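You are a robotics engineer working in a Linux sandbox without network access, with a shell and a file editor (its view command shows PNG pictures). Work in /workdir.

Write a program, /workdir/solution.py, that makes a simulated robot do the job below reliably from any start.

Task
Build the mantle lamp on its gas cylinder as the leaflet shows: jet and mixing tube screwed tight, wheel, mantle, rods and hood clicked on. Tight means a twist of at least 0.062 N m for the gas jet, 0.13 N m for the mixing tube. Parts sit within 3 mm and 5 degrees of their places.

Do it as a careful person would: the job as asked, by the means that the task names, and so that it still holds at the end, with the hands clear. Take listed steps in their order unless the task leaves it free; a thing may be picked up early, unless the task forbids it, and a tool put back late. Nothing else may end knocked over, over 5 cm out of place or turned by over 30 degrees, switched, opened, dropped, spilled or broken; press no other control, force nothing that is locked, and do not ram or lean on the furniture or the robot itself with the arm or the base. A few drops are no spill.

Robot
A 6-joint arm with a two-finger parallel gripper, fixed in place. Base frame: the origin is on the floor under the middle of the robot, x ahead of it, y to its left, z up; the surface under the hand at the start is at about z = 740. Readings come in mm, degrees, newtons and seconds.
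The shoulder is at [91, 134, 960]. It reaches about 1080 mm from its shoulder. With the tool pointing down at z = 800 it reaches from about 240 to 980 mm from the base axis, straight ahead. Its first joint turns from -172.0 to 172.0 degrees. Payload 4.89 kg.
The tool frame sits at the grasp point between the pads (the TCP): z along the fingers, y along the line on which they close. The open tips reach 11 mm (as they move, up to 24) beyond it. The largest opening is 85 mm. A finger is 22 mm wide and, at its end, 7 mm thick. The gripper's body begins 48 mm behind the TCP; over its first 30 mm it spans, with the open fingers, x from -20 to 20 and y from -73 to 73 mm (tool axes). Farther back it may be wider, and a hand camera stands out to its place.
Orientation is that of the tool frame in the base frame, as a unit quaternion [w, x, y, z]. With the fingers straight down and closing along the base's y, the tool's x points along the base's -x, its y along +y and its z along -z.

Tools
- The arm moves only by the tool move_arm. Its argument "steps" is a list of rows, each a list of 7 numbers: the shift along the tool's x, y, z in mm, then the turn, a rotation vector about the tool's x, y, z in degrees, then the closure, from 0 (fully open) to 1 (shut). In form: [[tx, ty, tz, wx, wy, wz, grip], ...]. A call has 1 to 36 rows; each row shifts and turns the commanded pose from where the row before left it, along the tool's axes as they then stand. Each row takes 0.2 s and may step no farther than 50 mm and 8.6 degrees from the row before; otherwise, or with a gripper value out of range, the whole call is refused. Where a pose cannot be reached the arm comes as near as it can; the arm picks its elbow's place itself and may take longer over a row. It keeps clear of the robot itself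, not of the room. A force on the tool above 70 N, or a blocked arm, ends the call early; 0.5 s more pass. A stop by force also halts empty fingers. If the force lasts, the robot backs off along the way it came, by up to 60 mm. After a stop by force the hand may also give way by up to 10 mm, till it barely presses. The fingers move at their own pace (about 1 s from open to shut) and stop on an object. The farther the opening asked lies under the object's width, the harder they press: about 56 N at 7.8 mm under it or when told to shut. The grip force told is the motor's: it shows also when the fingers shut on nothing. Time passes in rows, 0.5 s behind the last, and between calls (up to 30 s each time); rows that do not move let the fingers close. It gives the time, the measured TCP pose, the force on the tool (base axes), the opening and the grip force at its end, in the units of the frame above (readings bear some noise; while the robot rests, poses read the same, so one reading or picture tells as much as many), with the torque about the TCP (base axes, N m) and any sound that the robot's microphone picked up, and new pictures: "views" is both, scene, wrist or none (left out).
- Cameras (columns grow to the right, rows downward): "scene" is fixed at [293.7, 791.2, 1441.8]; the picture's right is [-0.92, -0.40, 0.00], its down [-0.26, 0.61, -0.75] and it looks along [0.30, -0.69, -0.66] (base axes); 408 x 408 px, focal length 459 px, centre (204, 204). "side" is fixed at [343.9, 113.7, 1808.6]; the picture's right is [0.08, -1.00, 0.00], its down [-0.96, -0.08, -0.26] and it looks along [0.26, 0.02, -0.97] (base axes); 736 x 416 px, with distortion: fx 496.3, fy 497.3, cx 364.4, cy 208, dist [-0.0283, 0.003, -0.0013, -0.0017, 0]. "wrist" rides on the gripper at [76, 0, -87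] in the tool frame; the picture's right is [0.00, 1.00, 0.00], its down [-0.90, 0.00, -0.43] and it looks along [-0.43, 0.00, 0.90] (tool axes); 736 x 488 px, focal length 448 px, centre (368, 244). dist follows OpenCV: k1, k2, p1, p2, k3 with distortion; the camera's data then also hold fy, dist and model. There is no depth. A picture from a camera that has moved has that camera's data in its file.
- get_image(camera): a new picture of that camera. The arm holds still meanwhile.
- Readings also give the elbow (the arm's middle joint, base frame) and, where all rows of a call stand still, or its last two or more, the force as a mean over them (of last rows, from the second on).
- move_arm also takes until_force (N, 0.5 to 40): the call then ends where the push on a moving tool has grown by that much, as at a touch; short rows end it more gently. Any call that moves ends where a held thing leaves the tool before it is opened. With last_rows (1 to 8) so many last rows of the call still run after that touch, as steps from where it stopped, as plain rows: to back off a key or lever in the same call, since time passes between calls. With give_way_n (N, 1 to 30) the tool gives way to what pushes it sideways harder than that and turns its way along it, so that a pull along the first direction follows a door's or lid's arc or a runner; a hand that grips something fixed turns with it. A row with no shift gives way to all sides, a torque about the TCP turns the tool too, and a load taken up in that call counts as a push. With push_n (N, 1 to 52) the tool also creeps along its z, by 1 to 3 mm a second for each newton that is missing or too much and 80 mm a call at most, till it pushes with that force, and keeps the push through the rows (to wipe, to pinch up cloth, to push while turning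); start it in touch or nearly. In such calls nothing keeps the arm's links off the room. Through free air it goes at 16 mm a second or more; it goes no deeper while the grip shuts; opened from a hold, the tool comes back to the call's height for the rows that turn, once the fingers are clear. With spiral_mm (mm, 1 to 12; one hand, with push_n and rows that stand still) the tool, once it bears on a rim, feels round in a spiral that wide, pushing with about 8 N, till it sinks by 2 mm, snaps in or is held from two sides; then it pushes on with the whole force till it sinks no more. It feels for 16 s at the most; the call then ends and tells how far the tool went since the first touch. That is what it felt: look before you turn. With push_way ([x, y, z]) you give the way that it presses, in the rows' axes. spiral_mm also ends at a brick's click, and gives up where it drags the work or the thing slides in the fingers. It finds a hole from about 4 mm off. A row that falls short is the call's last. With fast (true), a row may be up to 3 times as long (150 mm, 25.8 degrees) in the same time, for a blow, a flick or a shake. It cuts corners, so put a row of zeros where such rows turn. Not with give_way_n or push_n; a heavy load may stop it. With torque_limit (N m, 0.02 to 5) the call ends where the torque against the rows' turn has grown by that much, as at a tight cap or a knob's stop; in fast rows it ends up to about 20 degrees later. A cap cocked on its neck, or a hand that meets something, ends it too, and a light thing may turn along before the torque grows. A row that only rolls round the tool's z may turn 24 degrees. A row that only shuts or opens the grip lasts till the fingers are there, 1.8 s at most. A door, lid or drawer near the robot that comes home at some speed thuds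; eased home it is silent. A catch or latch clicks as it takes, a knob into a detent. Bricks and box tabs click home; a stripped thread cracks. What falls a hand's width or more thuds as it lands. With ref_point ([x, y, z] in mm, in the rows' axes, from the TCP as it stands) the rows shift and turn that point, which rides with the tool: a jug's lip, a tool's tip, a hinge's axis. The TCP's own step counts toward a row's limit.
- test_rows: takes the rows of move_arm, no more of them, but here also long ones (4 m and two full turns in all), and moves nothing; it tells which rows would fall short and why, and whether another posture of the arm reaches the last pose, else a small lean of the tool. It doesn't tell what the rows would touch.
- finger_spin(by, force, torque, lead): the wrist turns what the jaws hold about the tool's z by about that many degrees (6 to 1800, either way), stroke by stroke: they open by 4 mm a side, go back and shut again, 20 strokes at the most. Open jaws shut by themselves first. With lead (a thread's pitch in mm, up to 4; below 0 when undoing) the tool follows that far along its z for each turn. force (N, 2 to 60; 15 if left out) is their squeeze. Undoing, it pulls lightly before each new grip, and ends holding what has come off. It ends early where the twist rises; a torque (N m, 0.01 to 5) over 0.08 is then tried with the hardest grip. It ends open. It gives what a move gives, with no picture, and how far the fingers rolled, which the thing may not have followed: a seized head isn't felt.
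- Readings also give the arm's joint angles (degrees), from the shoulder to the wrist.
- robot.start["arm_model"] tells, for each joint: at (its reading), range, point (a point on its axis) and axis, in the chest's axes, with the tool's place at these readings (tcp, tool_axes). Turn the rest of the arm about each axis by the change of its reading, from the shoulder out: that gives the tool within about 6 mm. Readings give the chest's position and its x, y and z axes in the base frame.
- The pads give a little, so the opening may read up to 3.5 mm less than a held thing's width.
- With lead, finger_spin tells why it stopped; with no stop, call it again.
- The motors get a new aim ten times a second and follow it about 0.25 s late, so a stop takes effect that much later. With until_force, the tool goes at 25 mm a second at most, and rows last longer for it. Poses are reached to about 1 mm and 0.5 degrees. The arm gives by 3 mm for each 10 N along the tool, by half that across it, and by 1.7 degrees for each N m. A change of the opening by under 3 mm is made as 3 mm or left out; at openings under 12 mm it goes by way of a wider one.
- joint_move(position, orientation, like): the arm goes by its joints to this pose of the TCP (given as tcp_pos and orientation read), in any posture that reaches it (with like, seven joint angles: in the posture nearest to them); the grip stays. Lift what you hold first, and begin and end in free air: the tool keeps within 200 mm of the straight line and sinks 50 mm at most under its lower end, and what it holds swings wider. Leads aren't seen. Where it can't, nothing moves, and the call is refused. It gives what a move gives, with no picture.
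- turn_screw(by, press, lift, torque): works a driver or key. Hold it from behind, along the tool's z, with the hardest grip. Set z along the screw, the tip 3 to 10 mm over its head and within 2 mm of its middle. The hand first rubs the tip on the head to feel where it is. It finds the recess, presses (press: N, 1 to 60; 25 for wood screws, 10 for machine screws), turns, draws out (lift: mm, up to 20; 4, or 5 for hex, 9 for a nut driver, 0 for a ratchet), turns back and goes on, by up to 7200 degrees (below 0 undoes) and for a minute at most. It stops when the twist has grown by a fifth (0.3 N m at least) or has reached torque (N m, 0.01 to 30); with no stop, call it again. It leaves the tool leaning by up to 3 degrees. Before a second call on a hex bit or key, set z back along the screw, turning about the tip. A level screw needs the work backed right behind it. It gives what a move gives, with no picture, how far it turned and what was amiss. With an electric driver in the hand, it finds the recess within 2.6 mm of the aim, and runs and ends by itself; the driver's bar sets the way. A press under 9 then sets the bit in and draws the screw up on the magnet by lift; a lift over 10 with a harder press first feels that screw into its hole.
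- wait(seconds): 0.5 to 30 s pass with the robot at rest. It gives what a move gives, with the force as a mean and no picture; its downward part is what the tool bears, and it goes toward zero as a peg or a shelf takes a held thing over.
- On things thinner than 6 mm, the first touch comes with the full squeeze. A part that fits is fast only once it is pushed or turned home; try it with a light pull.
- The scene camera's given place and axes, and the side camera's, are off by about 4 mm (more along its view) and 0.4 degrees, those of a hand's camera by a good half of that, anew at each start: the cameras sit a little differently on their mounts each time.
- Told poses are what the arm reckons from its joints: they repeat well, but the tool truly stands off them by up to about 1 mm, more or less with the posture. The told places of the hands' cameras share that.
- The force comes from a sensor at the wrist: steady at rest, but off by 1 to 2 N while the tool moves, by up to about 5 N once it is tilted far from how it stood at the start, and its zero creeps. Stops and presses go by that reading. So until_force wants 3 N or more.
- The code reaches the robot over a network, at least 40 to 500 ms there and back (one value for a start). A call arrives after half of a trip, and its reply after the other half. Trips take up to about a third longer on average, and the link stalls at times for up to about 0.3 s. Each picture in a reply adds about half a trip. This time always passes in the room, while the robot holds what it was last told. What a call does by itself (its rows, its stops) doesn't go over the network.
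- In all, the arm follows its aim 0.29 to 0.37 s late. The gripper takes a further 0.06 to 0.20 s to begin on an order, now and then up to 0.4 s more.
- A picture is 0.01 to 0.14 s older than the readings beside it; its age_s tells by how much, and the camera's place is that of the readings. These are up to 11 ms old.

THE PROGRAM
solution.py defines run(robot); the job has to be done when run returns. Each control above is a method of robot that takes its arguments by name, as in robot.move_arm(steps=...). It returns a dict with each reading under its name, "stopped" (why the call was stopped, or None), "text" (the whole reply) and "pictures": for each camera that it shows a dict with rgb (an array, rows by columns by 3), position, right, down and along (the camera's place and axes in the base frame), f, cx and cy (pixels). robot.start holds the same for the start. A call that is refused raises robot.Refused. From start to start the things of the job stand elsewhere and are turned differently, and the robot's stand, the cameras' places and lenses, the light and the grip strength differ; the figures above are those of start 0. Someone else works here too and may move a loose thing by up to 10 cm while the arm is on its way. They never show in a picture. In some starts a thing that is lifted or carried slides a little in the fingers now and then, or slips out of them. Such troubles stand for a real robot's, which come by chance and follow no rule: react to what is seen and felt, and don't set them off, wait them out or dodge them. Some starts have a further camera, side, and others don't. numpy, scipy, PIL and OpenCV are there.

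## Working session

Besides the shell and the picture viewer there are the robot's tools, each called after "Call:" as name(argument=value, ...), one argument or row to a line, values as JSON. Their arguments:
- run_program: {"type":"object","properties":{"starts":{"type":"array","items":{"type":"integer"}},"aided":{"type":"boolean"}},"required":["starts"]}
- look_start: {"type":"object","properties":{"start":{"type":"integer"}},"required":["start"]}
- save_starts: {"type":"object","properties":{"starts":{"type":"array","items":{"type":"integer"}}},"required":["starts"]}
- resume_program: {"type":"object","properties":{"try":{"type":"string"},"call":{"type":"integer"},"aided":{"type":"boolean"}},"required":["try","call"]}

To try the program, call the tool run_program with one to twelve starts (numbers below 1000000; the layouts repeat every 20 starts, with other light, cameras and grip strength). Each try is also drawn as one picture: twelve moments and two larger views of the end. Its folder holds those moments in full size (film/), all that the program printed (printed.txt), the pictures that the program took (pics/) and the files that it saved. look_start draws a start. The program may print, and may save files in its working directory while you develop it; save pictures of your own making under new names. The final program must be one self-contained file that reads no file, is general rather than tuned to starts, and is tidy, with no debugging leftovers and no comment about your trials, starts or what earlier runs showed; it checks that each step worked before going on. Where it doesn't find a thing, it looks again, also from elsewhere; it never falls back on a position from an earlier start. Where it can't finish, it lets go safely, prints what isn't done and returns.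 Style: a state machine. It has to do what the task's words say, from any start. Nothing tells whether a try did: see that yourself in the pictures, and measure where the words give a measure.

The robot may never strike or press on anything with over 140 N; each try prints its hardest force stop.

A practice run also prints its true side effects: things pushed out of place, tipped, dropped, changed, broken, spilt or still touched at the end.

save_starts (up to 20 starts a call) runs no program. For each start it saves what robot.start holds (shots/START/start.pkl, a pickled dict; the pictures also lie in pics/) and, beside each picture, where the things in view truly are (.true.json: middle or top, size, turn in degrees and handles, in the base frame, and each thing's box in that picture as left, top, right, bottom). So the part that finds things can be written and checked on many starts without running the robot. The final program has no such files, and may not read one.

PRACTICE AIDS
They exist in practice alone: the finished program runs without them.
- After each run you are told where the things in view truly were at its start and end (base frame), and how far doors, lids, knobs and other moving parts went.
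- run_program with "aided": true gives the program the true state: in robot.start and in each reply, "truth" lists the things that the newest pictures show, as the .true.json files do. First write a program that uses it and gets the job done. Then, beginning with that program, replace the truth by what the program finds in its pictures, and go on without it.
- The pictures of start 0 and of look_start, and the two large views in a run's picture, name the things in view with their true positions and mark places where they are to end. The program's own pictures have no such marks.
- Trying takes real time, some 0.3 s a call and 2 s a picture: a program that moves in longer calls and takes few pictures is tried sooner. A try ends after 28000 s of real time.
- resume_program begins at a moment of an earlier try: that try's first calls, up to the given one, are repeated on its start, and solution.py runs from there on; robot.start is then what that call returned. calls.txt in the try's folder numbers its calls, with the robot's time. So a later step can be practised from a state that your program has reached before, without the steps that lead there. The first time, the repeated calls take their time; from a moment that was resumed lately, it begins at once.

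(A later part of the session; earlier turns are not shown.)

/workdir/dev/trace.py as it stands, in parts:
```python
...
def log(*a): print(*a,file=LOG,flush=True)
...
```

Call:
run_program(
  starts=[0,1,2,4,5,6,7,8,9,10],
  aided=true,
)

```text
start 0: the program ran to its end; ended at 1075 s after 403 calls; force stops 1, the hardest at 70 N; side effects: none; picture: runs/022_start0/film.png
truly, at the start (base frame, mm): lamp dish middle [654.0, 443.0, 758.0], turned -82.0 degrees; spacer ring middle [559.0, 209.0, 756.0], turned 46.0 degrees; air sleeve middle [620.0, 11.0, 757.0], turned -18.0 degrees; lamp glass middle [712.0, 23.0, 799.0], turned 158.0 degrees; valve wheel middle [539.0, 280.0, 765.0], turned -90.0 degrees; gas jet middle [620.0, 305.0, 756.0], turned 81.0 degrees; mixing tube middle [546.0, 142.0, 763.0], turned -161.0 degrees; lamp mantle middle [504.0, -123.0, 765.0], turned 109.0 degrees; guard rod middle [565.0, 470.0, 799.0], turned -90.0 degrees; guard rod middle [565.0, 430.0, 799.0], turned -90.0 degrees; guard rod middle [565.0, 390.0, 799.0], turned -90.0 degrees; guard rod middle [565.0, 350.0, 799.0], turned -90.0 degrees; lamp hood middle [646.0, -228.0, 767.0], turned 90.0 degrees; gas cylinder middle [689.0, 170.0, 826.0], turned -90.0 degrees; mantle lamp board middle [635.0, 170.0, 758.0], turned -90.0 degrees
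truly, at the end (base frame, mm): lamp dish middle [690.0, 170.0, 880.0], turned 90.0 degrees; spacer ring middle [690.0, 170.0, 885.0], turned 80.0 degrees; air sleeve middle [690.0, 170.0, 910.0], turned -1.0 degrees; lamp glass middle [690.0, 170.0, 925.0], turned 176.0 degrees; valve wheel middle [609.0, 170.0, 861.0], turned -90.0 degrees; gas jet middle [690.0, 170.0, 903.0], turned 76.0 degrees; mixing tube middle [690.0, 170.0, 912.0], turned 147.0 degrees; lamp mantle middle [690.0, 170.0, 948.0], turned 167.0 degrees; guard rod middle [654.0, 205.0, 925.0], turned -135.0 degrees; guard rod middle [725.0, 205.0, 925.0], turned -150.0 degrees; guard rod middle [725.0, 135.0, 925.0], turned -180.0 degrees; guard rod middle [655.0, 135.0, 925.0], turned -150.0 degrees; lamp hood middle [690.0, 170.0, 986.0], turned 134.0 degrees; gas cylinder middle [689.0, 170.0, 826.0], turned -90.0 degrees; mantle lamp board middle [635.0, 170.0, 758.0], turned -90.0 degrees
jet: the jet is no longer where it was
t 1074.7 calls 403 left 0

start 1: the program ran to its end; ended at 228 s after 61 calls; force stops 0; side effects: none; picture: runs/022_start1/film.png
truly, at the start (base frame, mm): lamp dish middle [807.0, 441.0, 758.0], turned -180.0 degrees; spacer ring middle [724.0, 293.0, 756.0], turned -16.0 degrees; air sleeve middle [651.0, 121.0, 757.0], turned 68.0 degrees; lamp glass middle [819.0, 125.0, 799.0], turned -179.0 degrees; valve wheel middle [689.0, 380.0, 765.0], turned -90.0 degrees; gas jet middle [745.0, 144.0, 756.0], turned -105.0 degrees; mixing tube middle [700.0, 220.0, 773.0], turned -90.0 degrees; lamp mantle middle [721.0, -74.0, 765.0], turned -50.0 degrees; guard rod middle [715.0, 570.0, 799.0], turned -90.0 degrees; guard rod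 middle [715.0, 530.0, 799.0], turned -90.0 degrees; guard rod middle [715.0, 490.0, 799.0], turned -90.0 degrees; guard rod middle [715.0, 450.0, 799.0], turned -90.0 degrees; lamp hood middle [855.0, -35.0, 771.0], turned -90.0 degrees
truly, at the end (base frame, mm): lamp dish middle [807.0, 441.0, 758.0], turned -180.0 degrees; spacer ring middle [724.0, 293.0, 756.0], turned -16.0 degrees; air sleeve middle [651.0, 121.0, 757.0], turned 68.0 degrees; lamp glass middle [819.0, 125.0, 799.0], turned -179.0 degrees; valve wheel middle [689.0, 380.0, 765.0], turned -90.0 degrees; gas jet middle [745.0, 144.0, 756.0], turned -105.0 degrees; mixing tube middle [700.0, 220.0, 773.0], turned -90.0 degrees; lamp mantle middle [721.0, -74.0, 765.0], turned -50.0 degrees; guard rod middle [715.0, 570.0, 799.0], turned -90.0 degrees; guard rod middle [715.0, 530.0, 799.0], turned -90.0 degrees; guard rod middle [715.0, 490.0, 799.0], turned -90.0 degrees; guard rod middle [715.0, 450.0, 799.0], turned -90.0 degrees; lamp hood middle [855.0, -35.0, 771.0], turned -90.0 degrees
wheel: the valve was not seen clearly
wheel: the valve was not seen clearly
wheel: the valve was not seen clearly
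wheel: the valve was not seen clearly
wheel: the valve was not seen clearly
wheel: the valve was not seen clearly
wheel: the valve was not seen clearly
Not done: wheel, dish, ring, jet, tube, sleeve, mantle, rod 0, rod 1, rod 2, rod 3, glass, hood
t 228.1 calls 61 left 13

start 2: the program ran to its end; ended at 1122 s after 430 calls; force stops 0; side effects: none; picture: runs/022_start2/film.png
truly, at the start (base frame, mm): lamp dish middle [684.0, 553.0, 758.0], turned 135.0 degrees; spacer ring middle [545.0, 310.0, 756.0], turned -90.0 degrees; air sleeve middle [455.0, 231.0, 752.0], turned 106.0 degrees; lamp glass middle [512.0, 85.0, 799.0], turned -34.0 degrees; valve wheel middle [539.0, 380.0, 765.0], turned -90.0 degrees; gas jet middle [469.0, 465.0, 756.0], turned 40.0 degrees; mixing tube middle [570.0, 201.0, 763.0], turned -62.0 degrees; lamp mantle middle [574.0, -47.0, 765.0], turned -113.0 degrees; guard rod middle [565.0, 570.0, 799.0], turned -90.0 degrees; guard rod middle [565.0, 530.0, 799.0], turned -90.0 degrees; guard rod middle [565.0, 490.0, 799.0], turned -90.0 degrees; guard rod middle [565.0, 450.0, 799.0], turned -90.0 degrees; lamp hood middle [706.0, -118.0, 769.0], turned -157.0 degrees
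truly, at the end (base frame, mm): lamp dish middle [690.0, 270.0, 880.0], turned 89.0 degrees; spacer ring middle [691.0, 271.0, 885.0], turned -59.0 degrees; air sleeve middle [690.0, 271.0, 910.0], turned 113.0 degrees; lamp glass middle [690.0, 270.0, 925.0], turned -34.0 degrees; valve wheel middle [609.0, 271.0, 861.0], turned -90.0 degrees; gas jet middle [690.0, 270.0, 903.0], turned -149.0 degrees; mixing tube middle [690.0, 270.0, 912.0], turned 135.0 degrees; lamp mantle middle [690.0, 270.0, 948.0], turned -142.0 degrees; guard rod middle [725.0, 234.0, 925.0], turned -150.0 degrees; guard rod middle [654.0, 235.0, 925.0], turned -150.0 degrees; guard rod middle [656.0, 306.0, 925.0], turned -180.0 degrees; guard rod middle [726.0, 305.0, 925.0], turned -151.0 degrees; lamp hood middle [690.0, 270.0, 986.0], turned -110.0 degrees; gas cylinder middle [689.0, 270.0, 826.0], turned -90.0 degrees; mantle lamp board middle [635.0, 270.0, 758.0], turned -90.0 degrees
ring: the fingers did not close on the ring as they should
hood: the hood does not go on
t 1121.5 calls 430 left 0

start 4: the program ran to its end; ended at 6556 s after 3105 calls; force stops 15, the hardest at 81 N; side effects: none; picture: runs/022_start4/film.png
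truly, at the start (base frame, mm): lamp dish middle [700.0, 427.0, 758.0], turned 158.0 degrees; spacer ring middle [539.0, 221.0, 756.0], turned 61.0 degrees; air sleeve middle [493.0, 71.0, 757.0], turned 59.0 degrees; lamp glass middle [634.0, 6.0, 799.0], turned 80.0 degrees; valve wheel middle [539.0, 280.0, 765.0], turned -90.0 degrees; gas jet middle [565.0, -69.0, 756.0], turned 0.0 degrees; mixing tube middle [577.0, 145.0, 763.0], turned 21.0 degrees; lamp mantle middle [610.0, -85.0, 765.0], turned -78.0 degrees; guard rod middle [565.0, 470.0, 799.0], turned -90.0 degrees; guard rod middle [565.0, 430.0, 799.0], turned -90.0 degrees; guard rod middle [565.0, 390.0, 799.0], turned -90.0 degrees; guard rod middle [565.0, 350.0, 799.0], turned -90.0 degrees; lamp hood middle [663.0, -179.0, 771.0], turned 0.0 degrees; mantle lamp board middle [635.0, 170.0, 758.0], turned -90.0 degrees; gas cylinder middle [689.0, 170.0, 826.0], turned -90.0 degrees
truly, at the end (base frame, mm): lamp dish middle [691.0, 170.0, 880.0], turned 90.0 degrees; spacer ring middle [691.0, 170.0, 885.0], turned 57.0 degrees; air sleeve middle [690.0, 170.0, 910.0], turned 66.0 degrees; lamp glass middle [691.0, 169.0, 925.0], turned 94.0 degrees; valve wheel middle [609.0, 170.0, 861.0], turned -90.0 degrees; gas jet middle [690.0, 170.0, 903.0], turned -105.0 degrees; mixing tube middle [690.0, 170.0, 912.0], turned -167.0 degrees; lamp mantle middle [690.0, 170.0, 948.0], turned -165.0 degrees; guard rod middle [726.0, 135.0, 925.0], turned -135.0 degrees; guard rod middle [655.0, 135.0, 925.0], turned -150.0 degrees; guard rod middle [655.0, 206.0, 925.0], turned 179.0 degrees; guard rod middle [726.0, 206.0, 925.0], turned -150.0 degrees; lamp hood middle [691.0, 170.0, 986.0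], turned 36.0 degrees; gas cylinder middle [689.0, 170.0, 826.0], turned -90.0 degrees; mantle lamp board middle [635.0, 170.0, 758.0], turned -90.0 degrees
jet: the part slipped out of the fingers
jet: the part slipped out of the fingers
jet: the part slipped out of the fingers
t 6555.9 calls 3105 left 0

start 5: the program ran to its end; ended at 1047 s after 362 calls; force stops 0; side effects: none; picture: runs/022_start5/film.png
truly, at the start (base frame, mm): lamp dish middle [773.0, 279.0, 758.0], turned 58.0 degrees; spacer ring middle [651.0, 58.0, 756.0], turned -34.0 degrees; air sleeve middle [580.0, 111.0, 757.0], turned -37.0 degrees; lamp glass middle [709.0, -85.0, 799.0], turned -129.0 degrees; valve wheel middle [639.0, 180.0, 765.0], turned -90.0 degrees; gas jet middle [556.0, 219.0, 745.0], turned -136.0 degrees; mixing tube middle [682.0, -1.0, 763.0], turned -63.0 degrees; lamp mantle middle [598.0, -209.0, 765.0], turned -77.0 degrees; guard rod middle [665.0, 370.0, 799.0], turned -90.0 degrees; guard rod middle [665.0, 330.0, 799.0], turned -90.0 degrees; guard rod middle [665.0, 290.0, 799.0], turned -90.0 degrees; guard rod middle [665.0, 250.0, 799.0], turned -90.0 degrees; lamp hood middle [735.0, -281.0, 771.0], turned -174.0 degrees
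truly, at the end (base frame, mm): lamp dish middle [790.0, 71.0, 880.0], turned 90.0 degrees; spacer ring middle [790.0, 70.0, 885.0], turned -10.0 degrees; air sleeve middle [790.0, 70.0, 910.0], turned -43.0 degrees; lamp glass middle [790.0, 71.0, 925.0], turned -131.0 degrees; valve wheel middle [709.0, 70.0, 861.0], turned -90.0 degrees; gas jet middle [790.0, 70.0, 903.0], turned -150.0 degrees; mixing tube middle [790.0, 70.0, 912.0], turned -169.0 degrees; lamp mantle middle [790.0, 70.0, 948.0], turned -164.0 degrees; guard rod middle [826.0, 106.0, 925.0], turned -90.0 degrees; guard rod middle [826.0, 35.0, 925.0], turned -180.0 degrees; guard rod middle [755.0, 35.0, 925.0], turned -150.0 degrees; guard rod middle [755.0, 106.0, 925.0], turned -180.0 degrees; lamp hood middle [790.0, 71.0, 986.0], turned -143.0 degrees; gas cylinder middle [789.0, 70.0, 826.0], turned -90.0 degrees; mantle lamp board middle [735.0, 70.0, 758.0], turned -90.0 degrees
t 1046.9 calls 362 left 0

start 6: the program ran to its end; ended at 1061 s after 375 calls; force stops 0; side effects: none; picture: runs/022_start6/film.png
truly, at the start (base frame, mm): lamp dish middle [785.0, 554.0, 758.0], turned -179.0 degrees; spacer ring middle [647.0, 123.0, 756.0], turned 23.0 degrees; air sleeve middle [599.0, -18.0, 757.0], turned 148.0 degrees; lamp glass middle [795.0, 55.0, 799.0], turned -90.0 degrees; valve wheel middle [639.0, 330.0, 765.0], turned -90.0 degrees; gas jet middle [557.0, 302.0, 749.0], turned 86.0 degrees; mixing tube middle [670.0, 200.0, 763.0], turned -63.0 degrees; lamp mantle middle [624.0, -78.0, 765.0], turned -166.0 degrees; guard rod middle [665.0, 520.0, 799.0], turned -90.0 degrees; guard rod middle [665.0, 480.0, 799.0], turned -90.0 degrees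; guard rod middle [665.0, 440.0, 799.0], turned -90.0 degrees; guard rod middle [665.0, 400.0, 799.0], turned -90.0 degrees; lamp hood middle [774.0, -115.0, 771.0], turned -102.0 degrees; gas cylinder middle [789.0, 220.0, 826.0], turned -90.0 degrees; mantle lamp board middle [735.0, 220.0, 758.0], turned -90.0 degrees
truly, at the end (base frame, mm): lamp dish middle [790.0, 220.0, 880.0], turned 180.0 degrees; spacer ring middle [791.0, 220.0, 885.0], turned 117.0 degrees; air sleeve middle [790.0, 220.0, 910.0], turned 172.0 degrees; lamp glass middle [791.0, 220.0, 925.0], turned -136.0 degrees; valve wheel middle [709.0, 220.0, 861.0], turned -90.0 degrees; gas jet middle [790.0, 220.0, 903.0], turned 76.0 degrees; mixing tube middle [790.0, 220.0, 912.0], turned -82.0 degrees; lamp mantle middle [790.0, 220.0, 948.0], turned -95.0 degrees; guard rod middle [826.0, 184.0, 925.0], turned -135.0 degrees; guard rod middle [755.0, 185.0, 925.0], turned -150.0 degrees; guard rod middle [755.0, 255.0, 925.0], turned 180.0 degrees; guard rod middle [826.0, 255.0, 925.0], turned -149.0 degrees; lamp hood middle [790.0, 220.0, 986.0], turned -79.0 degrees; gas cylinder middle [789.0, 220.0, 826.0], turned -90.0 degrees; mantle lamp board middle [735.0, 220.0, 758.0], turned -90.0 degrees
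dish: the fingers did not close on the dish as they should
dish: the fingers did not close on the dish as they should
dish: the fingers did not close on the dish as they should
dish: the fingers did not close on the dish as they should
mantle: the part slipped out of the fingers
t 1060.7 calls 375 left 0

start 7: the program ran to its end; ended at 941 s after 336 calls; force stops 0; side effects: none; picture: runs/022_start7/film.png
truly, at the start (base frame, mm): lamp dish middle [632.0, 358.0, 758.0], turned 144.0 degrees; spacer ring middle [511.0, 21.0, 756.0], turned 173.0 degrees; air sleeve middle [463.0, -8.0, 757.0], turned 111.0 degrees; lamp glass middle [645.0, -45.0, 799.0], turned -90.0 degrees; valve wheel middle [489.0, 230.0, 765.0], turned -90.0 degrees; gas jet middle [445.0, 31.0, 756.0], turned 112.0 degrees; mixing tube middle [502.0, 165.0, 763.0], turned 88.0 degrees; lamp mantle middle [449.0, -178.0, 765.0], turned 48.0 degrees; guard rod middle [515.0, 420.0, 799.0], turned -90.0 degrees; guard rod middle [515.0, 380.0, 799.0], turned -90.0 degrees; guard rod middle [515.0, 340.0, 799.0], turned -90.0 degrees; guard rod middle [515.0, 300.0, 799.0], turned -90.0 degrees; lamp hood middle [622.0, -239.0, 771.0], turned -104.0 degrees; gas cylinder middle [639.0, 120.0, 826.0], turned -90.0 degrees; mantle lamp board middle [585.0, 120.0, 758.0], turned -90.0 degrees; mantle lamp leaflet middle [929.0, 47.0, 873.0], turned -94.0 degrees
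truly, at the end (base frame, mm): lamp dish middle [640.0, 120.0, 880.0], turned 90.0 degrees; spacer ring middle [640.0, 120.0, 885.0], turned 126.0 degrees; air sleeve middle [640.0, 120.0, 910.0], turned 131.0 degrees; lamp glass middle [641.0, 120.0, 925.0], turned -65.0 degrees; valve wheel middle [559.0, 120.0, 861.0], turned -90.0 degrees; gas jet middle [640.0, 120.0, 903.0], turned 90.0 degrees; mixing tube middle [640.0, 120.0, 912.0], turned -40.0 degrees; lamp mantle middle [640.0, 120.0, 948.0], turned 159.0 degrees; guard rod middle [676.0, 85.0, 925.0], turned -135.0 degrees; guard rod middle [605.0, 85.0, 925.0], turned -150.0 degrees; guard rod middle [605.0, 156.0, 925.0], turned 180.0 degrees; guard rod middle [676.0, 156.0, 925.0], turned -149.0 degrees; lamp hood middle [640.0, 120.0, 986.0], turned -73.0 degrees; gas cylinder middle [639.0, 120.0, 826.0], turned -90.0 degrees; mantle lamp board middle [585.0, 120.0, 758.0], turned -90.0 degrees
t 940.5 calls 336 left 0

start 8: the program ran to its end; ended at 956 s after 347 calls; force stops 0; side effects: none; picture: runs/022_start8/film.png
truly, at the start (base frame, mm): lamp dish middle [747.0, 516.0, 758.0], turned 176.0 degrees; spacer ring middle [644.0, 120.0, 756.0], turned 133.0 degrees; air sleeve middle [588.0, 59.0, 757.0], turned 135.0 degrees; lamp glass middle [783.0, 67.0, 799.0], turned 61.0 degrees; valve wheel middle [639.0, 330.0, 765.0], turned -90.0 degrees; gas jet middle [635.0, 31.0, 756.0], turned -69.0 degrees; mixing tube middle [683.0, 282.0, 763.0], turned 2.0 degrees; lamp mantle middle [628.0, -56.0, 765.0], turned -33.0 degrees; guard rod middle [665.0, 520.0, 799.0], turned -90.0 degrees; guard rod middle [665.0, 480.0, 799.0], turned -90.0 degrees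; guard rod middle [665.0, 440.0, 799.0], turned -90.0 degrees; guard rod middle [665.0, 400.0, 799.0], turned -90.0 degrees; lamp hood middle [828.0, -176.0, 768.0], turned -170.0 degrees
truly, at the end (base frame, mm): lamp dish middle [790.0, 220.0, 880.0], turned 0.0 degrees; spacer ring middle [790.0, 220.0, 885.0], turned -155.0 degrees; air sleeve middle [791.0, 220.0, 910.0], turned 139.0 degrees; lamp glass middle [790.0, 220.0, 925.0], turned 16.0 degrees; valve wheel middle [709.0, 220.0, 861.0], turned -90.0 degrees; gas jet middle [790.0, 220.0, 903.0], turned -151.0 degrees; mixing tube middle [790.0, 220.0, 912.0], turned 146.0 degrees; lamp mantle middle [790.0, 220.0, 948.0], turned -90.0 degrees; guard rod middle [754.0, 185.0, 925.0], turned -105.0 degrees; guard rod middle [755.0, 255.0, 925.0], turned 180.0 degrees; guard rod middle [825.0, 255.0, 925.0], turned -150.0 degrees; guard rod middle [825.0, 184.0, 925.0], turned -180.0 degrees; lamp hood middle [790.0, 220.0, 986.0], turned -125.0 degrees; gas cylinder middle [789.0, 220.0, 826.0], turned -90.0 degrees; mantle lamp board middle [735.0, 220.0, 758.0], turned -90.0 degrees
t 955.9 calls 347 left 0

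start 9: the program ran to its end; ended at 1042 s after 378 calls; force stops 0; side effects: none; picture: runs/022_start9/film.png
truly, at the start (base frame, mm): lamp dish middle [812.0, 413.0, 758.0], turned -77.0 degrees; spacer ring middle [645.0, 160.0, 756.0], turned -90.0 degrees; air sleeve middle [574.0, 36.0, 757.0], turned 32.0 degrees; lamp glass middle [807.0, -67.0, 799.0], turned 0.0 degrees; valve wheel middle [639.0, 230.0, 765.0], turned -90.0 degrees; gas jet middle [554.0, -91.0, 745.0], turned 115.0 degrees; mixing tube middle [644.0, 54.0, 763.0], turned -72.0 degrees; lamp mantle middle [594.0, -173.0, 765.0], turned -4.0 degrees; guard rod middle [665.0, 420.0, 799.0], turned -90.0 degrees; guard rod middle [665.0, 380.0, 799.0], turned -90.0 degrees; guard rod middle [665.0, 340.0, 799.0], turned -90.0 degrees; guard rod middle [665.0, 300.0, 799.0], turned -90.0 degrees; lamp hood middle [826.0, -221.0, 771.0], turned 95.0 degrees
truly, at the end (base frame, mm): lamp dish middle [790.0, 120.0, 880.0], turned -90.0 degrees; spacer ring middle [790.0, 120.0, 885.0], turned -90.0 degrees; air sleeve middle [790.0, 121.0, 910.0], turned 48.0 degrees; lamp glass middle [791.0, 120.0, 925.0], turned 10.0 degrees; valve wheel middle [709.0, 121.0, 861.0], turned -90.0 degrees; gas jet middle [790.0, 121.0, 903.0], turned 55.0 degrees; mixing tube middle [790.0, 121.0, 912.0], turned -119.0 degrees; lamp mantle middle [790.0, 121.0, 948.0], turned -62.0 degrees; guard rod middle [826.0, 85.0, 925.0], turned -135.0 degrees; guard rod middle [755.0, 85.0, 925.0], turned -150.0 degrees; guard rod middle [755.0, 156.0, 925.0], turned 179.0 degrees; guard rod middle [826.0, 155.0, 925.0], turned -150.0 degrees; lamp hood middle [790.0, 120.0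, 986.0], turned 127.0 degrees; gas cylinder middle [789.0, 121.0, 826.0], turned -90.0 degrees; mantle lamp board middle [735.0, 120.0, 758.0], turned -90.0 degrees
dish: the part slipped out of the fingers
dish: the part slipped out of the fingers
t 1041.4 calls 378 left 0

start 10: the program ran to its end; ended at 998 s after 358 calls; force stops 0; side effects: none; picture: runs/022_start10/film.png
truly, at the start (base frame, mm): lamp dish middle [660.0, 441.0, 758.0], turned 179.0 degrees; spacer ring middle [545.0, 210.0, 756.0], turned -90.0 degrees; air sleeve middle [473.0, 139.0, 757.0], turned -104.0 degrees; lamp glass middle [629.0, -11.0, 799.0], turned -1.0 degrees; valve wheel middle [539.0, 280.0, 765.0], turned -90.0 degrees; gas jet middle [459.0, 33.0, 749.0], turned -120.0 degrees; mixing tube middle [552.0, 90.0, 763.0], turned -64.0 degrees; lamp mantle middle [559.0, -196.0, 764.0], turned -104.0 degrees; guard rod middle [565.0, 470.0, 799.0], turned -90.0 degrees; guard rod middle [565.0, 430.0, 799.0], turned -90.0 degrees; guard rod middle [565.0, 390.0, 799.0], turned -90.0 degrees; guard rod middle [565.0, 350.0, 799.0], turned -90.0 degrees; lamp hood middle [739.0, -193.0, 771.0], turned 82.0 degrees; gas cylinder middle [689.0, 170.0, 826.0], turned -90.0 degrees; mantle lamp board middle [635.0, 170.0, 758.0], turned -90.0 degrees
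truly, at the end (base frame, mm): lamp dish middle [690.0, 170.0, 880.0], turned 90.0 degrees; spacer ring middle [691.0, 170.0, 885.0], turned -105.0 degrees; air sleeve middle [690.0, 170.0, 910.0], turned -103.0 degrees; lamp glass middle [691.0, 170.0, 925.0], turned 15.0 degrees; valve wheel middle [609.0, 170.0, 861.0], turned -90.0 degrees; mixing tube middle [690.0, 170.0, 912.0], turned 176.0 degrees; lamp mantle middle [690.0, 170.0, 948.0], turned -60.0 degrees; guard rod middle [655.0, 134.0, 925.0], turned -105.0 degrees; guard rod middle [655.0, 205.0, 925.0], turned -180.0 degrees; guard rod middle [726.0, 205.0, 925.0], turned -150.0 degrees; guard rod middle [726.0, 134.0, 925.0], turned -180.0 degrees; lamp hood middle [690.0, 170.0, 986.0], turned 111.0 degrees; gas cylinder middle [689.0, 170.0, 826.0], turned -90.0 degrees; mantle lamp board middle [635.0, 170.0, 758.0], turned -90.0 degrees
t 998.0 calls 358 left 0
```

```bash
cd /workdir; cat > dev/tb.sh <<'E'
#!/bin/bash
# tb.sh RUN before after [maxcount]
grep -n -m${4:-3} -B$2 -A$3 "^TROUBLE" /workdir/runs/$1/log.txt | sed -E 's/stopped in row [0-9]+: the force on the tool changed.*/(touch)/; s/np.float64//' | cut -d- -f2- | cut -c1-${W:-170}
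E
chmod +x dev/tb.sh; echo == 0; dev/tb.sh 022_start0 22 6; grep -n "STOP" runs/022_start0/log.txt | grep -v "changed by as much\|twist" | cut -c1-300; echo == 2; dev/tb.sh 022_start2 16 5
```

```text
== 0
    truth [620.0, 305.0, 756.0] tilt 90 yaw 81.0 truth-belief [ 0.9 -0.5  0.1]
  102 t249 move11 {'until_force': 6} p[619.6 305.7 778.8] F[0.  0.4 0. ] w19.6  
  103 t251 move4  p[618.7 305.3 777.9] F[ 0.5  0.5 -0.1] w19.6  
  104 t252 move4  p[619.  305.8 779. ] F[0.  0.5 0. ] w19.6  
  105 t254 move4  p[619.  305.8 779.1] F[ 0.   0.3 -0.3] w19.6  
  106 t255 move1  p[619.  305.8 779.1] F[-0.1  0.3  0. ] w0.0  
  107 t256 move1  p[619.  305.8 779.1] F[0.  0.4 0.1] w0.0 PIC 
    truth [538.0, 322.0, 756.0] tilt 90 yaw 92.0 truth-belief [-81.   16.2   0.1]
  108 t257 move4  p[619.  305.7 818.6] F[ 0.1  0.5 -0.7] w0.0  
  109 t260 move12  p[674.1 369.8 809.1] F[0.2 0.  0.3] w0.0  
  110 t262 move4  p[673.8 370.  810.6] F[ 0.2  0.7 -0.1] w0.0  
  111 t263 move4  p[673.8 370.1 808.7] F[-0.2  0.6  0.1] w0.0  
  112 t265 move4  p[674.5 370.5 809.8] F[0.1 0.4 0.1] w0.0  
  113 t269 move16 {'until_force': 3} p[673.7 370.2 774.6] F[-0.2  0.3  0.8] w0.0  STOP (touch)
  114 t270 move1  p[673.7 370.2 774.6] F[-0.4  0.4  0.3] w0.0  
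  115 t271 move1  p[673.6 370.2 774.7] F[-0.4  0.   0.3] w24.8  
  116 t273 move5  p[674.2 370.4 830.1] F[-0.2  0.4 -0.8] w24.8  
FIND_PART jet (call 116) 
  117 t275 move8  p[670.8 466.5 881.5] F[0.4 0.  0.1] w85.1 PIC 
    truth [538.0, 322.0, 756.0] tilt 90 yaw 92.0 truth-belief [-135.5  -48.1    4.6]
  118 t277 move8  p[741.3 299.3 882.8] F[-0.3  0.7 -0.5] w85.1 PIC 
    truth [538.0, 322.0, 756.0] tilt 90 yaw 92.0 truth-belief [-135.5  -48.1    4.6]
175:TROUBLE the jet is no longer where it was
RECOVER jet (call 118) 
FIND_PART jet (call 118) 
SURVEY jet (call 118) 
  119 t282 move16  p[ 545.6  -78.2 1048. ] F[-0.2  1.1 -0.5] w85.1 PIC 
  120 t284 move9  p[ 545.2  201.8 1047.6] F[-0.2  0.  -0.5] w85.1 PIC 
  121 t287 move9  p[ 544.3  482.  1048.4] F[-0.3  0.1  0.3] w85.1 PIC 
135:  91 t215 move4  p[618.7 305.2 809.3] F[ 0.2  0.9 -0.7] w0.0  STOP stopped in row 4: the held thing left the tool; the commanded pose is now the measured one
201:  135 t325 move4  p[530.7 322.7 806.3] F[-0.1  0.3 -0.7] w0.0  STOP stopped in row 3: the held thing left the tool; the commanded pose is now the measured one
224:  150 t365 move1  p[530.9 321.8 780.2] F[-0.6  0.1  1.7] w10.4  STOP stopped in row 1: the force on the tool passed its limit at 70 N (the readings are from after the stop); the commanded pose is now the measured one stops so far: 1, the hardest at 70 N
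== 2
    truth [690.0, 270.0, 880.0] tilt 0 yaw 90.0 truth-belief [-0.  -0.  -0.2]
    check (0.79, array([ 0.5, -0.3, -0.4]), 0.8)
FIND_PART ring (call 57) 
  58 t139 move10  p[542.1 408.6 891.3] F[-0.8  0.   0.5] w85.3 PIC 
    truth [545.0, 310.0, 756.0] tilt 0 yaw -90.0 truth-belief [-0.5  0.2 -0.8]
  59 t142 move7  p[541.8 210.  892.2] F[-0.3  0.1 -0.1] w85.3 PIC 
    truth [545.0, 310.0, 756.0] tilt 0 yaw -90.0 truth-belief [-0.5  0.2 -0.8]
PICK ring (call 59) (0, array([-1. , -0.3,  0. ]), (1.2))
  60 t145 move8  p[545.2 309.8 831.9] F[-0.6  0.   0.2] w46.4 PIC 
    truth [545.0, 310.0, 756.0] tilt 0 yaw -90.0 truth-belief [-0.2 -0.1 -0.4]
  61 t148 move12 {'until_force': 6} p[546.  310.1 776.2] F[-0.4 -0.3  0.8] w46.4  
  62 t150 move4  p[545.1 309.9 776.4] F[-0.4 -0.2  0.9] w46.4  
  63 t151 move1  p[545.1 309.9 776.4] F[-0.5 -0.1  0.7] w0.0  
  64 t152 move1  p[546.4 309.2 776.4] F[-0.8 -0.7  0. ] w0.0  
  65 t154 move1  p[546.4 309.2 776.4] F[-0.6 -0.9  0.2] w45.9  
  66 t156 move5  p[545.8 308.9 831.4] F[-0.3 -0.2 -0.2] w45.9  
98:TROUBLE the fingers did not close on the ring as they should
RECOVER ring (call 66) 
FIND_PART ring (call 66) 
  67 t158 move8  p[540.8 408.9 892.2] F[ 0.3 -0.1 -0.5] w84.8 PIC 
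    truth [598.0, 389.0, 756.0] tilt 0 yaw -92.0 truth-belief [52.8 78.9 -0.4]
  68 t160 move7  p[541.1 210.4 891.5] F[-0.4 -0.3 -0.1] w84.8 PIC 
-
  375 t1012 move4  p[ 706.4 -126.1  797.3] F[ 0.5 -0.3  2. ] w35.9  
  376 t1014 move4  p[ 706.4 -126.1  796.5] F[-0.1 -1.   1.3] w35.9  
  377 t1015 move4  p[ 706.3 -126.3  796.8] F[ 0.2 -0.4  2. ] w35.9  
  378 t1017 move1  p[ 706.3 -126.3  796.9] F[ 0.1 -0.5  1.9] w19.7  
  379 t1018 move1  p[ 706.3 -126.3  796.9] F[-0.3 -0.4  2.8] w19.7 PIC 
    truth [706.0, -119.0, 769.0] tilt 15 yaw -157.0 truth-belief [-0.4 -0.1 -0.3]
  380 t1019 move4  p[ 705.6 -127.1  837.6] F[ 0.7 -0.7  0.2] w19.7  
SET_ON hood (call 380) 
  381 t1024 move20  p[ 690.5  270.2 1031.9] F[-0.1 -0.1  0. ] w19.7  
  382 t1026 move4  p[ 690.6  269.8 1031.7] F[-0.5 -0.1  0. ] w19.7  
  383 t1027 move4  p[ 689.6  269.9 1032.3] F[ 0.  -0.4 -0.1] w19.7  
  384 t1029 move4  p[ 690.5  270.6 1032.6] F[-0.1  0.3 -0.1] w19.7  
  385 t1030 move1  p[ 690.4  270.5 1032.7] F[-0.2  0.3  0.1] w19.7 PIC 
    truth [690.0, 270.0, 1000.0] tilt 0 yaw -112.0 truth-belief [-0.4 -0.3 -4.2]
  386 t1032 move11 {'until_force': 4} p[ 690.5  270.5 1019.9] F[-0.1 -0.4  1.2] w19.7  STOP (touch)
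  387 t1049 move3 {'push_n': 8, 'spiral_mm': 4} p[ 689.9  270.4 1019.7] F[-0.5 -0.4  8.4] w19.7   the tool went since the first touch: [-0.5, -0.1, 0.0]
578:TROUBLE the hood does not go on
RECOVER hood (call 387) 
  388 t1050 move3  p[ 690.   270.3 1027.8] F[-0.2  0.3 -0.5] w19.7  
  389 t1056 move21  p[ 707.9 -126.7  826.4] F[0.3 0.1 0.8] w19.7  
  390 t1057 move4  p[ 706.6 -126.1  827.4] F[ 0.8 -0.2  1.1] w19.7  
  391 t1059 move4  p[ 706.5 -126.1  827.5] F[ 0.7 -0.8  0.7] w19.7  
```

```bash
cd /workdir; f(){ sed -n "$2" runs/$1/log.txt | sed -E 's/stopped in row [0-9]+: the force on the tool changed.*/(touch)/; s/np.float64//' | cut -c1-150; }; f 022_start0 '114,152p'; echo ...;  f 022_start0 '186,240p' | grep -v "move4"
```

```text
CHECK ring (call 79) 
  80 t185 move5  p[683.4 244.9 965.9] F[ 0.1 -0.2 -0.5] w85.1 PIC 
    truth [689.0, 170.0, 885.0] tilt 0 yaw 80.0 truth-belief [-0.3 -1.1 -0. ]
  81 t187 move6  p[684.   95.8 966.7] F[ 0.4  0.8 -0.4] w85.1 PIC 
    truth [689.0, 170.0, 885.0] tilt 0 yaw 80.0 truth-belief [-0.3 -1.1 -0. ]
    check (0.9, array([-0.7, -0.2, -0.4]), 0.6)
FIND_PART jet (call 81) 
  82 t190 move11  p[615.4 402.2 887.3] F[ 0.2  0.4 -0.5] w85.1 PIC 
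    truth [620.0, 305.0, 756.0] tilt 90 yaw 81.0 truth-belief [ 1.5 -0.4 -0.5]
  83 t194 move14  p[522.4 302.5 887.1] F[0.2 0.6 0. ] w85.1 PIC 
    truth [620.0, 305.0, 756.0] tilt 90 yaw 81.0 truth-belief [ 1.5 -0.4 -0.5]
SHIFT_PART jet (call 83) 
  84 t204 move20  p[618.7 305.  833.6] F[0.1 0.6 0.2] w19.6 PIC 
    truth [620.0, 305.0, 756.0] tilt 90 yaw 81.0 truth-belief [ 1.  -0.3 -0.1]
  85 t207 move11 {'until_force': 6} p[619.  305.2 778.5] F[0.  0.6 0.1] w19.6  
  86 t208 move4  p[619.1 305.3 778.7] F[-0.1  0.1  0. ] w19.6  
  87 t210 move4  p[618.3 305.5 778.8] F[0.  0.3 0.4] w19.6  
  88 t211 move4  p[619.  306.1 778.8] F[ 0.2  0.6 -0.2] w19.6  
  89 t213 move1  p[619.2 305.6 784.6] F[-2.8 -1.8 12.8] w0.0  
  90 t214 move1  p[619.2 305.6 784.6] F[-2.8 -1.5 12.3] w0.0 PIC 
    truth [620.0, 305.0, 756.0] tilt 90 yaw 81.0 truth-belief [ 0.9 -0.7 -5.8]
  91 t215 move4  p[618.7 305.2 809.3] F[ 0.2  0.9 -0.7] w0.0  STOP stopped in row 4: the held thing left the tool; the commanded pose is now the measu
  92 t218 move13  p[673.9 370.1 809.5] F[ 0.   0.2 -0.2] w0.0  
  93 t222 move16 {'until_force': 3} p[673.6 370.2 774.8] F[0.  0.3 0.4] w0.0  STOP (touch)
  94 t223 move1  p[673.6 370.2 774.8] F[0.4 0.1 0.2] w0.0  
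  95 t224 move1  p[673.6 370.2 774.8] F[0.1 0.1 0. ] w24.8  
  96 t226 move5  p[673.6 370.1 830. ] F[-0.3  0.7 -0.8] w24.8  
FIND_PART jet (call 96) 
  97 t228 move8  p[670.5 467.4 881.9] F[-0.6  0.1 -0.3] w85.1 PIC 
    truth [620.0, 305.0, 756.0] tilt 90 yaw 81.0 truth-belief [-53.5 -65.3   4. ]
  98 t231 move8  p[741.6 299.5 882.9] F[ 0.   0.7 -0.4] w85.1 PIC 
    truth [620.0, 305.0, 756.0] tilt 90 yaw 81.0 truth-belief [-53.5 -65.3   4. ]
FIND_PART jet (call 98) 
  99 t233 move8  p[616.5 402.3 885.9] F[0.1 0.4 0. ] w85.1 PIC 
    truth [620.0, 305.0, 756.0] tilt 90 yaw 81.0 truth-belief [ 0.8 -0.8 -0.1]
  100 t237 move14  p[522.3 303.1 887.9] F[ 0.6  0.3 -0.4] w85.1 PIC 
    truth [620.0, 305.0, 756.0] tilt 90 yaw 81.0 truth-belief [ 0.8 -0.8 -0.1]
SHIFT_PART jet (call 100) 
  101 t246 move20  p[619.3 305.4 833.3] F[-0.2  0.2  0.2] w19.6 PIC 
...
  125 t302 move17  p[533.4 418.9 887.7] F[ 0.1 -0.3  0. ] w85.1 PIC 
    truth [538.0, 322.0, 756.0] tilt 90 yaw 92.0 truth-belief [ 0.5 -0.5 -0.4]
  126 t304 move7  p[534.9 224.7 888. ] F[-0.4  0.8 -0.3] w85.1 PIC 
    truth [538.0, 322.0, 756.0] tilt 90 yaw 92.0 truth-belief [ 0.5 -0.5 -0.4]
SHIFT_PART jet (call 126) 
  127 t312 move10  p[531.  323.3 834.3] F[0.  0.4 0. ] w19.2 PIC 
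    truth [538.0, 322.0, 756.0] tilt 90 yaw 92.0 truth-belief [ 0.5 -0.6  0. ]
  131 t320 move12 {'until_force': 6} p[529.3 322.  778.4] F[0.1 0.6 0.1] w19.2  
  133 t322 move1  p[530.9 322.1 784.8] F[-3.  -1.3 13.9] w0.0  
  134 t323 move1  p[530.9 322.1 784.8] F[-3.3 -1.3 13.8] w0.0 PIC 
    truth [538.0, 322.0, 756.0] tilt 90 yaw 92.0 truth-belief [ 0.1 -0.3 -5.9]
  136 t330 move22  p[513.9 256.5 809.2] F[-0.2  0.4 -0.1] w0.0  
  140 t338 move16 {'until_force': 3} p[513.5 258.  774.8] F[-0.3  0.2  0.4] w0.0  STOP (touch)
  141 t339 move1  p[513.5 258.1 774.7] F[-0.1  0.2  0. ] w0.0  
  142 t340 move1  p[514.  256.7 775.1] F[ 0.1  0.2 -0.1] w24.8  
  143 t342 move5  p[513.6 257.4 830. ] F[ 0.1  0.4 -0.7] w24.8  
FIND_PART jet (call 143) 
  144 t346 move17  p[511.1 348.1 882.6] F[ 0.1  0.3 -0.7] w84.7 PIC 
    truth [538.0, 322.0, 756.0] tilt 90 yaw 92.0 truth-belief [24.3 70.8  4.1]
  145 t348 move7  p[511.  153.8 883.8] F[ 0.   0.5 -0.2] w84.7 PIC 
    truth [538.0, 322.0, 756.0] tilt 90 yaw 92.0 truth-belief [24.3 70.8  4.1]
FIND_PART jet (call 145) 
  146 t351 move9  p[535.1 419.2 886.2] F[-0.1  0.1 -0.4] w84.7 PIC 
    truth [538.0, 322.0, 756.0] tilt 90 yaw 92.0 truth-belief [ 0.4 -0.2  0.4]
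  147 t354 move7  p[534.3 224.7 887.1] F[ 0.   0.9 -0.5] w84.7 PIC 
    truth [538.0, 322.0, 756.0] tilt 90 yaw 92.0 truth-belief [ 0.4 -0.2  0.4]
SHIFT_PART jet (call 147) 
  148 t361 move10  p[531. 322. 833.] F[0.  0.3 0.2] w19.2 PIC 
    truth [538.0, 322.0, 756.0] tilt 90 yaw 92.0 truth-belief [ 0.2 -0.1  0.3]
  149 t364 move11 {'until_force': 6} p[530.9 322.1 778.1] F[-0.2  0.5  0.6] w19.2  
  150 t365 move1  p[530.9 321.8 780.2] F[-0.6  0.1  1.7] w10.4  STOP stopped in row 1: the force on the tool passed its limit at 70 N (the readings ar
  151 t366 move1  p[530.9 321.7 780.2] F[-0.5  0.9  1.2] w10.4 PIC  stops so far: 1, the hardest at 70 N
    truth [538.0, 321.0, 757.0] tilt 90 yaw 92.0 truth-belief [ 0.3 -0.8 -0.7]
  153 t373 move21  p[514.3 257.1 809.4] F[-0.6  0.5 -0.2] w10.4   stops so far: 1, the hardest at 70 N
  154 t376 move16 {'until_force': 3} p[514.2 257.1 780.3] F[-0.2  0.1  0.2] w10.4  STOP (touch)
  155 t377 move1  p[514.2 257.1 780.3] F[-0.4  0.3  0.4] w10.4   stops so far: 1, the hardest at 70 N
  156 t378 move1  p[514.1 257.1 780.2] F[0.  0.4 0.2] w24.8   stops so far: 1, the hardest at 70 N
  157 t380 move5  p[514.  257.  835.3] F[-0.2  0.3 -0.9] w24.8   stops so far: 1, the hardest at 70 N
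FIND_PART jet (call 157) 
  158 t384 move16  p[512.1 347.  888.9] F[-0.3 -0.1 -0.2] w85.1 PIC  stops so far: 1, the hardest at 70 N
    truth [514.0, 250.0, 756.0] tilt 90 yaw 1.0 truth-belief [-0.4 -0.4 -1.8]
  159 t386 move7  p[511.5 153.  888.7] F[-0.3  0.9 -0.4] w85.1 PIC  stops so far: 1, the hardest at 70 N
    truth [514.0, 250.0, 756.0] tilt 90 yaw 1.0 truth-belief [-0.4 -0.4 -1.8]
PICK jet (call 159) (45, array([-0. ,  0.7,  0.7]), (3.6))
  160 t392 move20  p[514.1 199.3 815.9] F[-0.8 -0.8 -0.6] w21.8 PIC  stops so far: 1, the hardest at 70 N
    truth [514.0, 250.0, 756.0] tilt 90 yaw 1.0 truth-belief [ 1.2 -0.3 -0.2]
```

```bash
cd /workdir; cat > dev/grips.py <<'E'
import sys,re,glob
# the closing call of each pick of a part
part=sys.argv[1]
for d in sorted(sum((glob.glob(f'/workdir/runs/{p}*') for p in sys.argv[2:]),[])):
    L=open(d+'/log.txt').read().split('\n'); out=[]
    for i,l in enumerate(L):
        if re.match(f'(PICK|SHIFT_PART) {part}',l):
            blk=[]
            for m in L[i+1:]:
                if re.match('[A-Z]',m): break
                blk.append(m)
            end=L[i+1+len(blk)][:14]
            calls=[re.search(r'p\[(.*?)\] F\[(.*?)\] w([\d.]+)',b) for b in blk]; calls=[(c.group(1).split(),c.group(2).split(),float(c.group(3))) for c in calls if c]
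            k=next((k for k in range(1,len(calls)) if abs(calls[k][2]-calls[k-1][2])>3),None)
            tr=[re.search(r'truth (\[.*?\]) tilt (\d+).*belief (.*)',b) for b in blk if 'truth' in b]
            if k: out.append(f"{l.split()[0][:2]}{''.join(re.findall(r'[)] [(]([0-9]+)',l))} z{calls[k-1][0][2]}>{calls[k][0][2]} Fz{calls[k][1][2]} w{calls[k][2]}>{calls[-1][2]} {tr[0].group(3) if tr else ''} {end}")
    print(d.split('/')[-1],len(out)); 
    for o in out[:int(__import__('os').environ.get('N',4))]: print('   ',o)
E
python dev/grips.py jet 022
```

```text
022_start0 5
    SH z778.8>784.6 Fz12.8 w0.0>24.8 [ 1.  -0.3 -0.1] FIND_PART jet 
    SH z779.1>779.1 Fz0. w0.0>24.8 [ 0.9 -0.5  0.1] FIND_PART jet 
    SH z778.9>784.8 Fz13.9 w0.0>24.8 [ 0.5 -0.6  0. ] FIND_PART jet 
    SH z778.1>780.2 Fz1.7 w10.4>24.8 [ 0.2 -0.1  0.3] FIND_PART jet 
022_start1 0
022_start10 2
    SH z765.2>765.1 Fz0.2 w10.0>29.7 [ 1.1 -0.4  0.3] FIND_PART jet 
    PI45 z776.8>776.8 Fz-0.8 w11.6>11.6 [ 0.9  0.4 -0.3] SET_ON jet (ca
022_start2 4
    SH z778.9>778.9 Fz0.5 w20.0>34.8 [-0.6 -0.4 -0.8] FIND_PART jet 
    SH z778.9>780.4 Fz3.2 w10.5>24.8 [-0.9  0.3 -0.2] FIND_PART jet 
    SH z779.8>785.3 Fz13.9 w0.0>24.8 [-0.1  0.4 -0.4] FIND_PART jet 
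    PI45 z776.6>776.6 Fz2.4 w11.6>11.6 [-0.6  0.3 -0.6] SET_ON jet (ca
022_start4 164
    SH z778.8>779. Fz-0.2 w20.1>34.9 [-0.9  0.8 -0.6] FIND_PART jet 
    SH z779.6>780.6 Fz3. w10.4>25.2 [-0.9  0.6 -0.3] FIND_PART jet 
    SH z778.7>780.2 Fz3.9 w10.4>24.8 [-0.4  1.5 -0.4] FIND_PART jet 
    SH z778.9>779.9 Fz1.9 w10.4>24.8 [-1.1  1.4 -0.5] FIND_PART jet 
022_start5 2
    SH z764.8>764.9 Fz0.3 w11.5>32.8 [-0.1  0.1 -0.3] FIND_PART jet 
    PI45 z776.5>776.4 Fz-1.8 w11.5>11.5 [-0.7  0.7  0.1] SET_ON jet (ca
022_start6 1
    PI45 z770.7>770.6 Fz1. w11.7>11.7 [-0.6 -0.4 -0.1] SET_ON jet (ca
022_start7 1
    PI60 z778.7>778.7 Fz-0.4 w11.6>11.6 [ 0.1 -0.7 -0.6] SET_ON jet (ca
022_start8 1
    PI45 z776.3>776.2 Fz-0.4 w11.5>11.5 [ 0.1  0.2 -0.1] SET_ON jet (ca
022_start9 2
    SH z767.1>768.8 Fz4.6 w10.2>28.2 [ 0.1 -0.3  0.6] FIND_PART jet 
    PI45 z776.5>776.6 Fz1.2 w12.2>12.2 [-0.1  0.   0. ] SET_ON jet (ca
```

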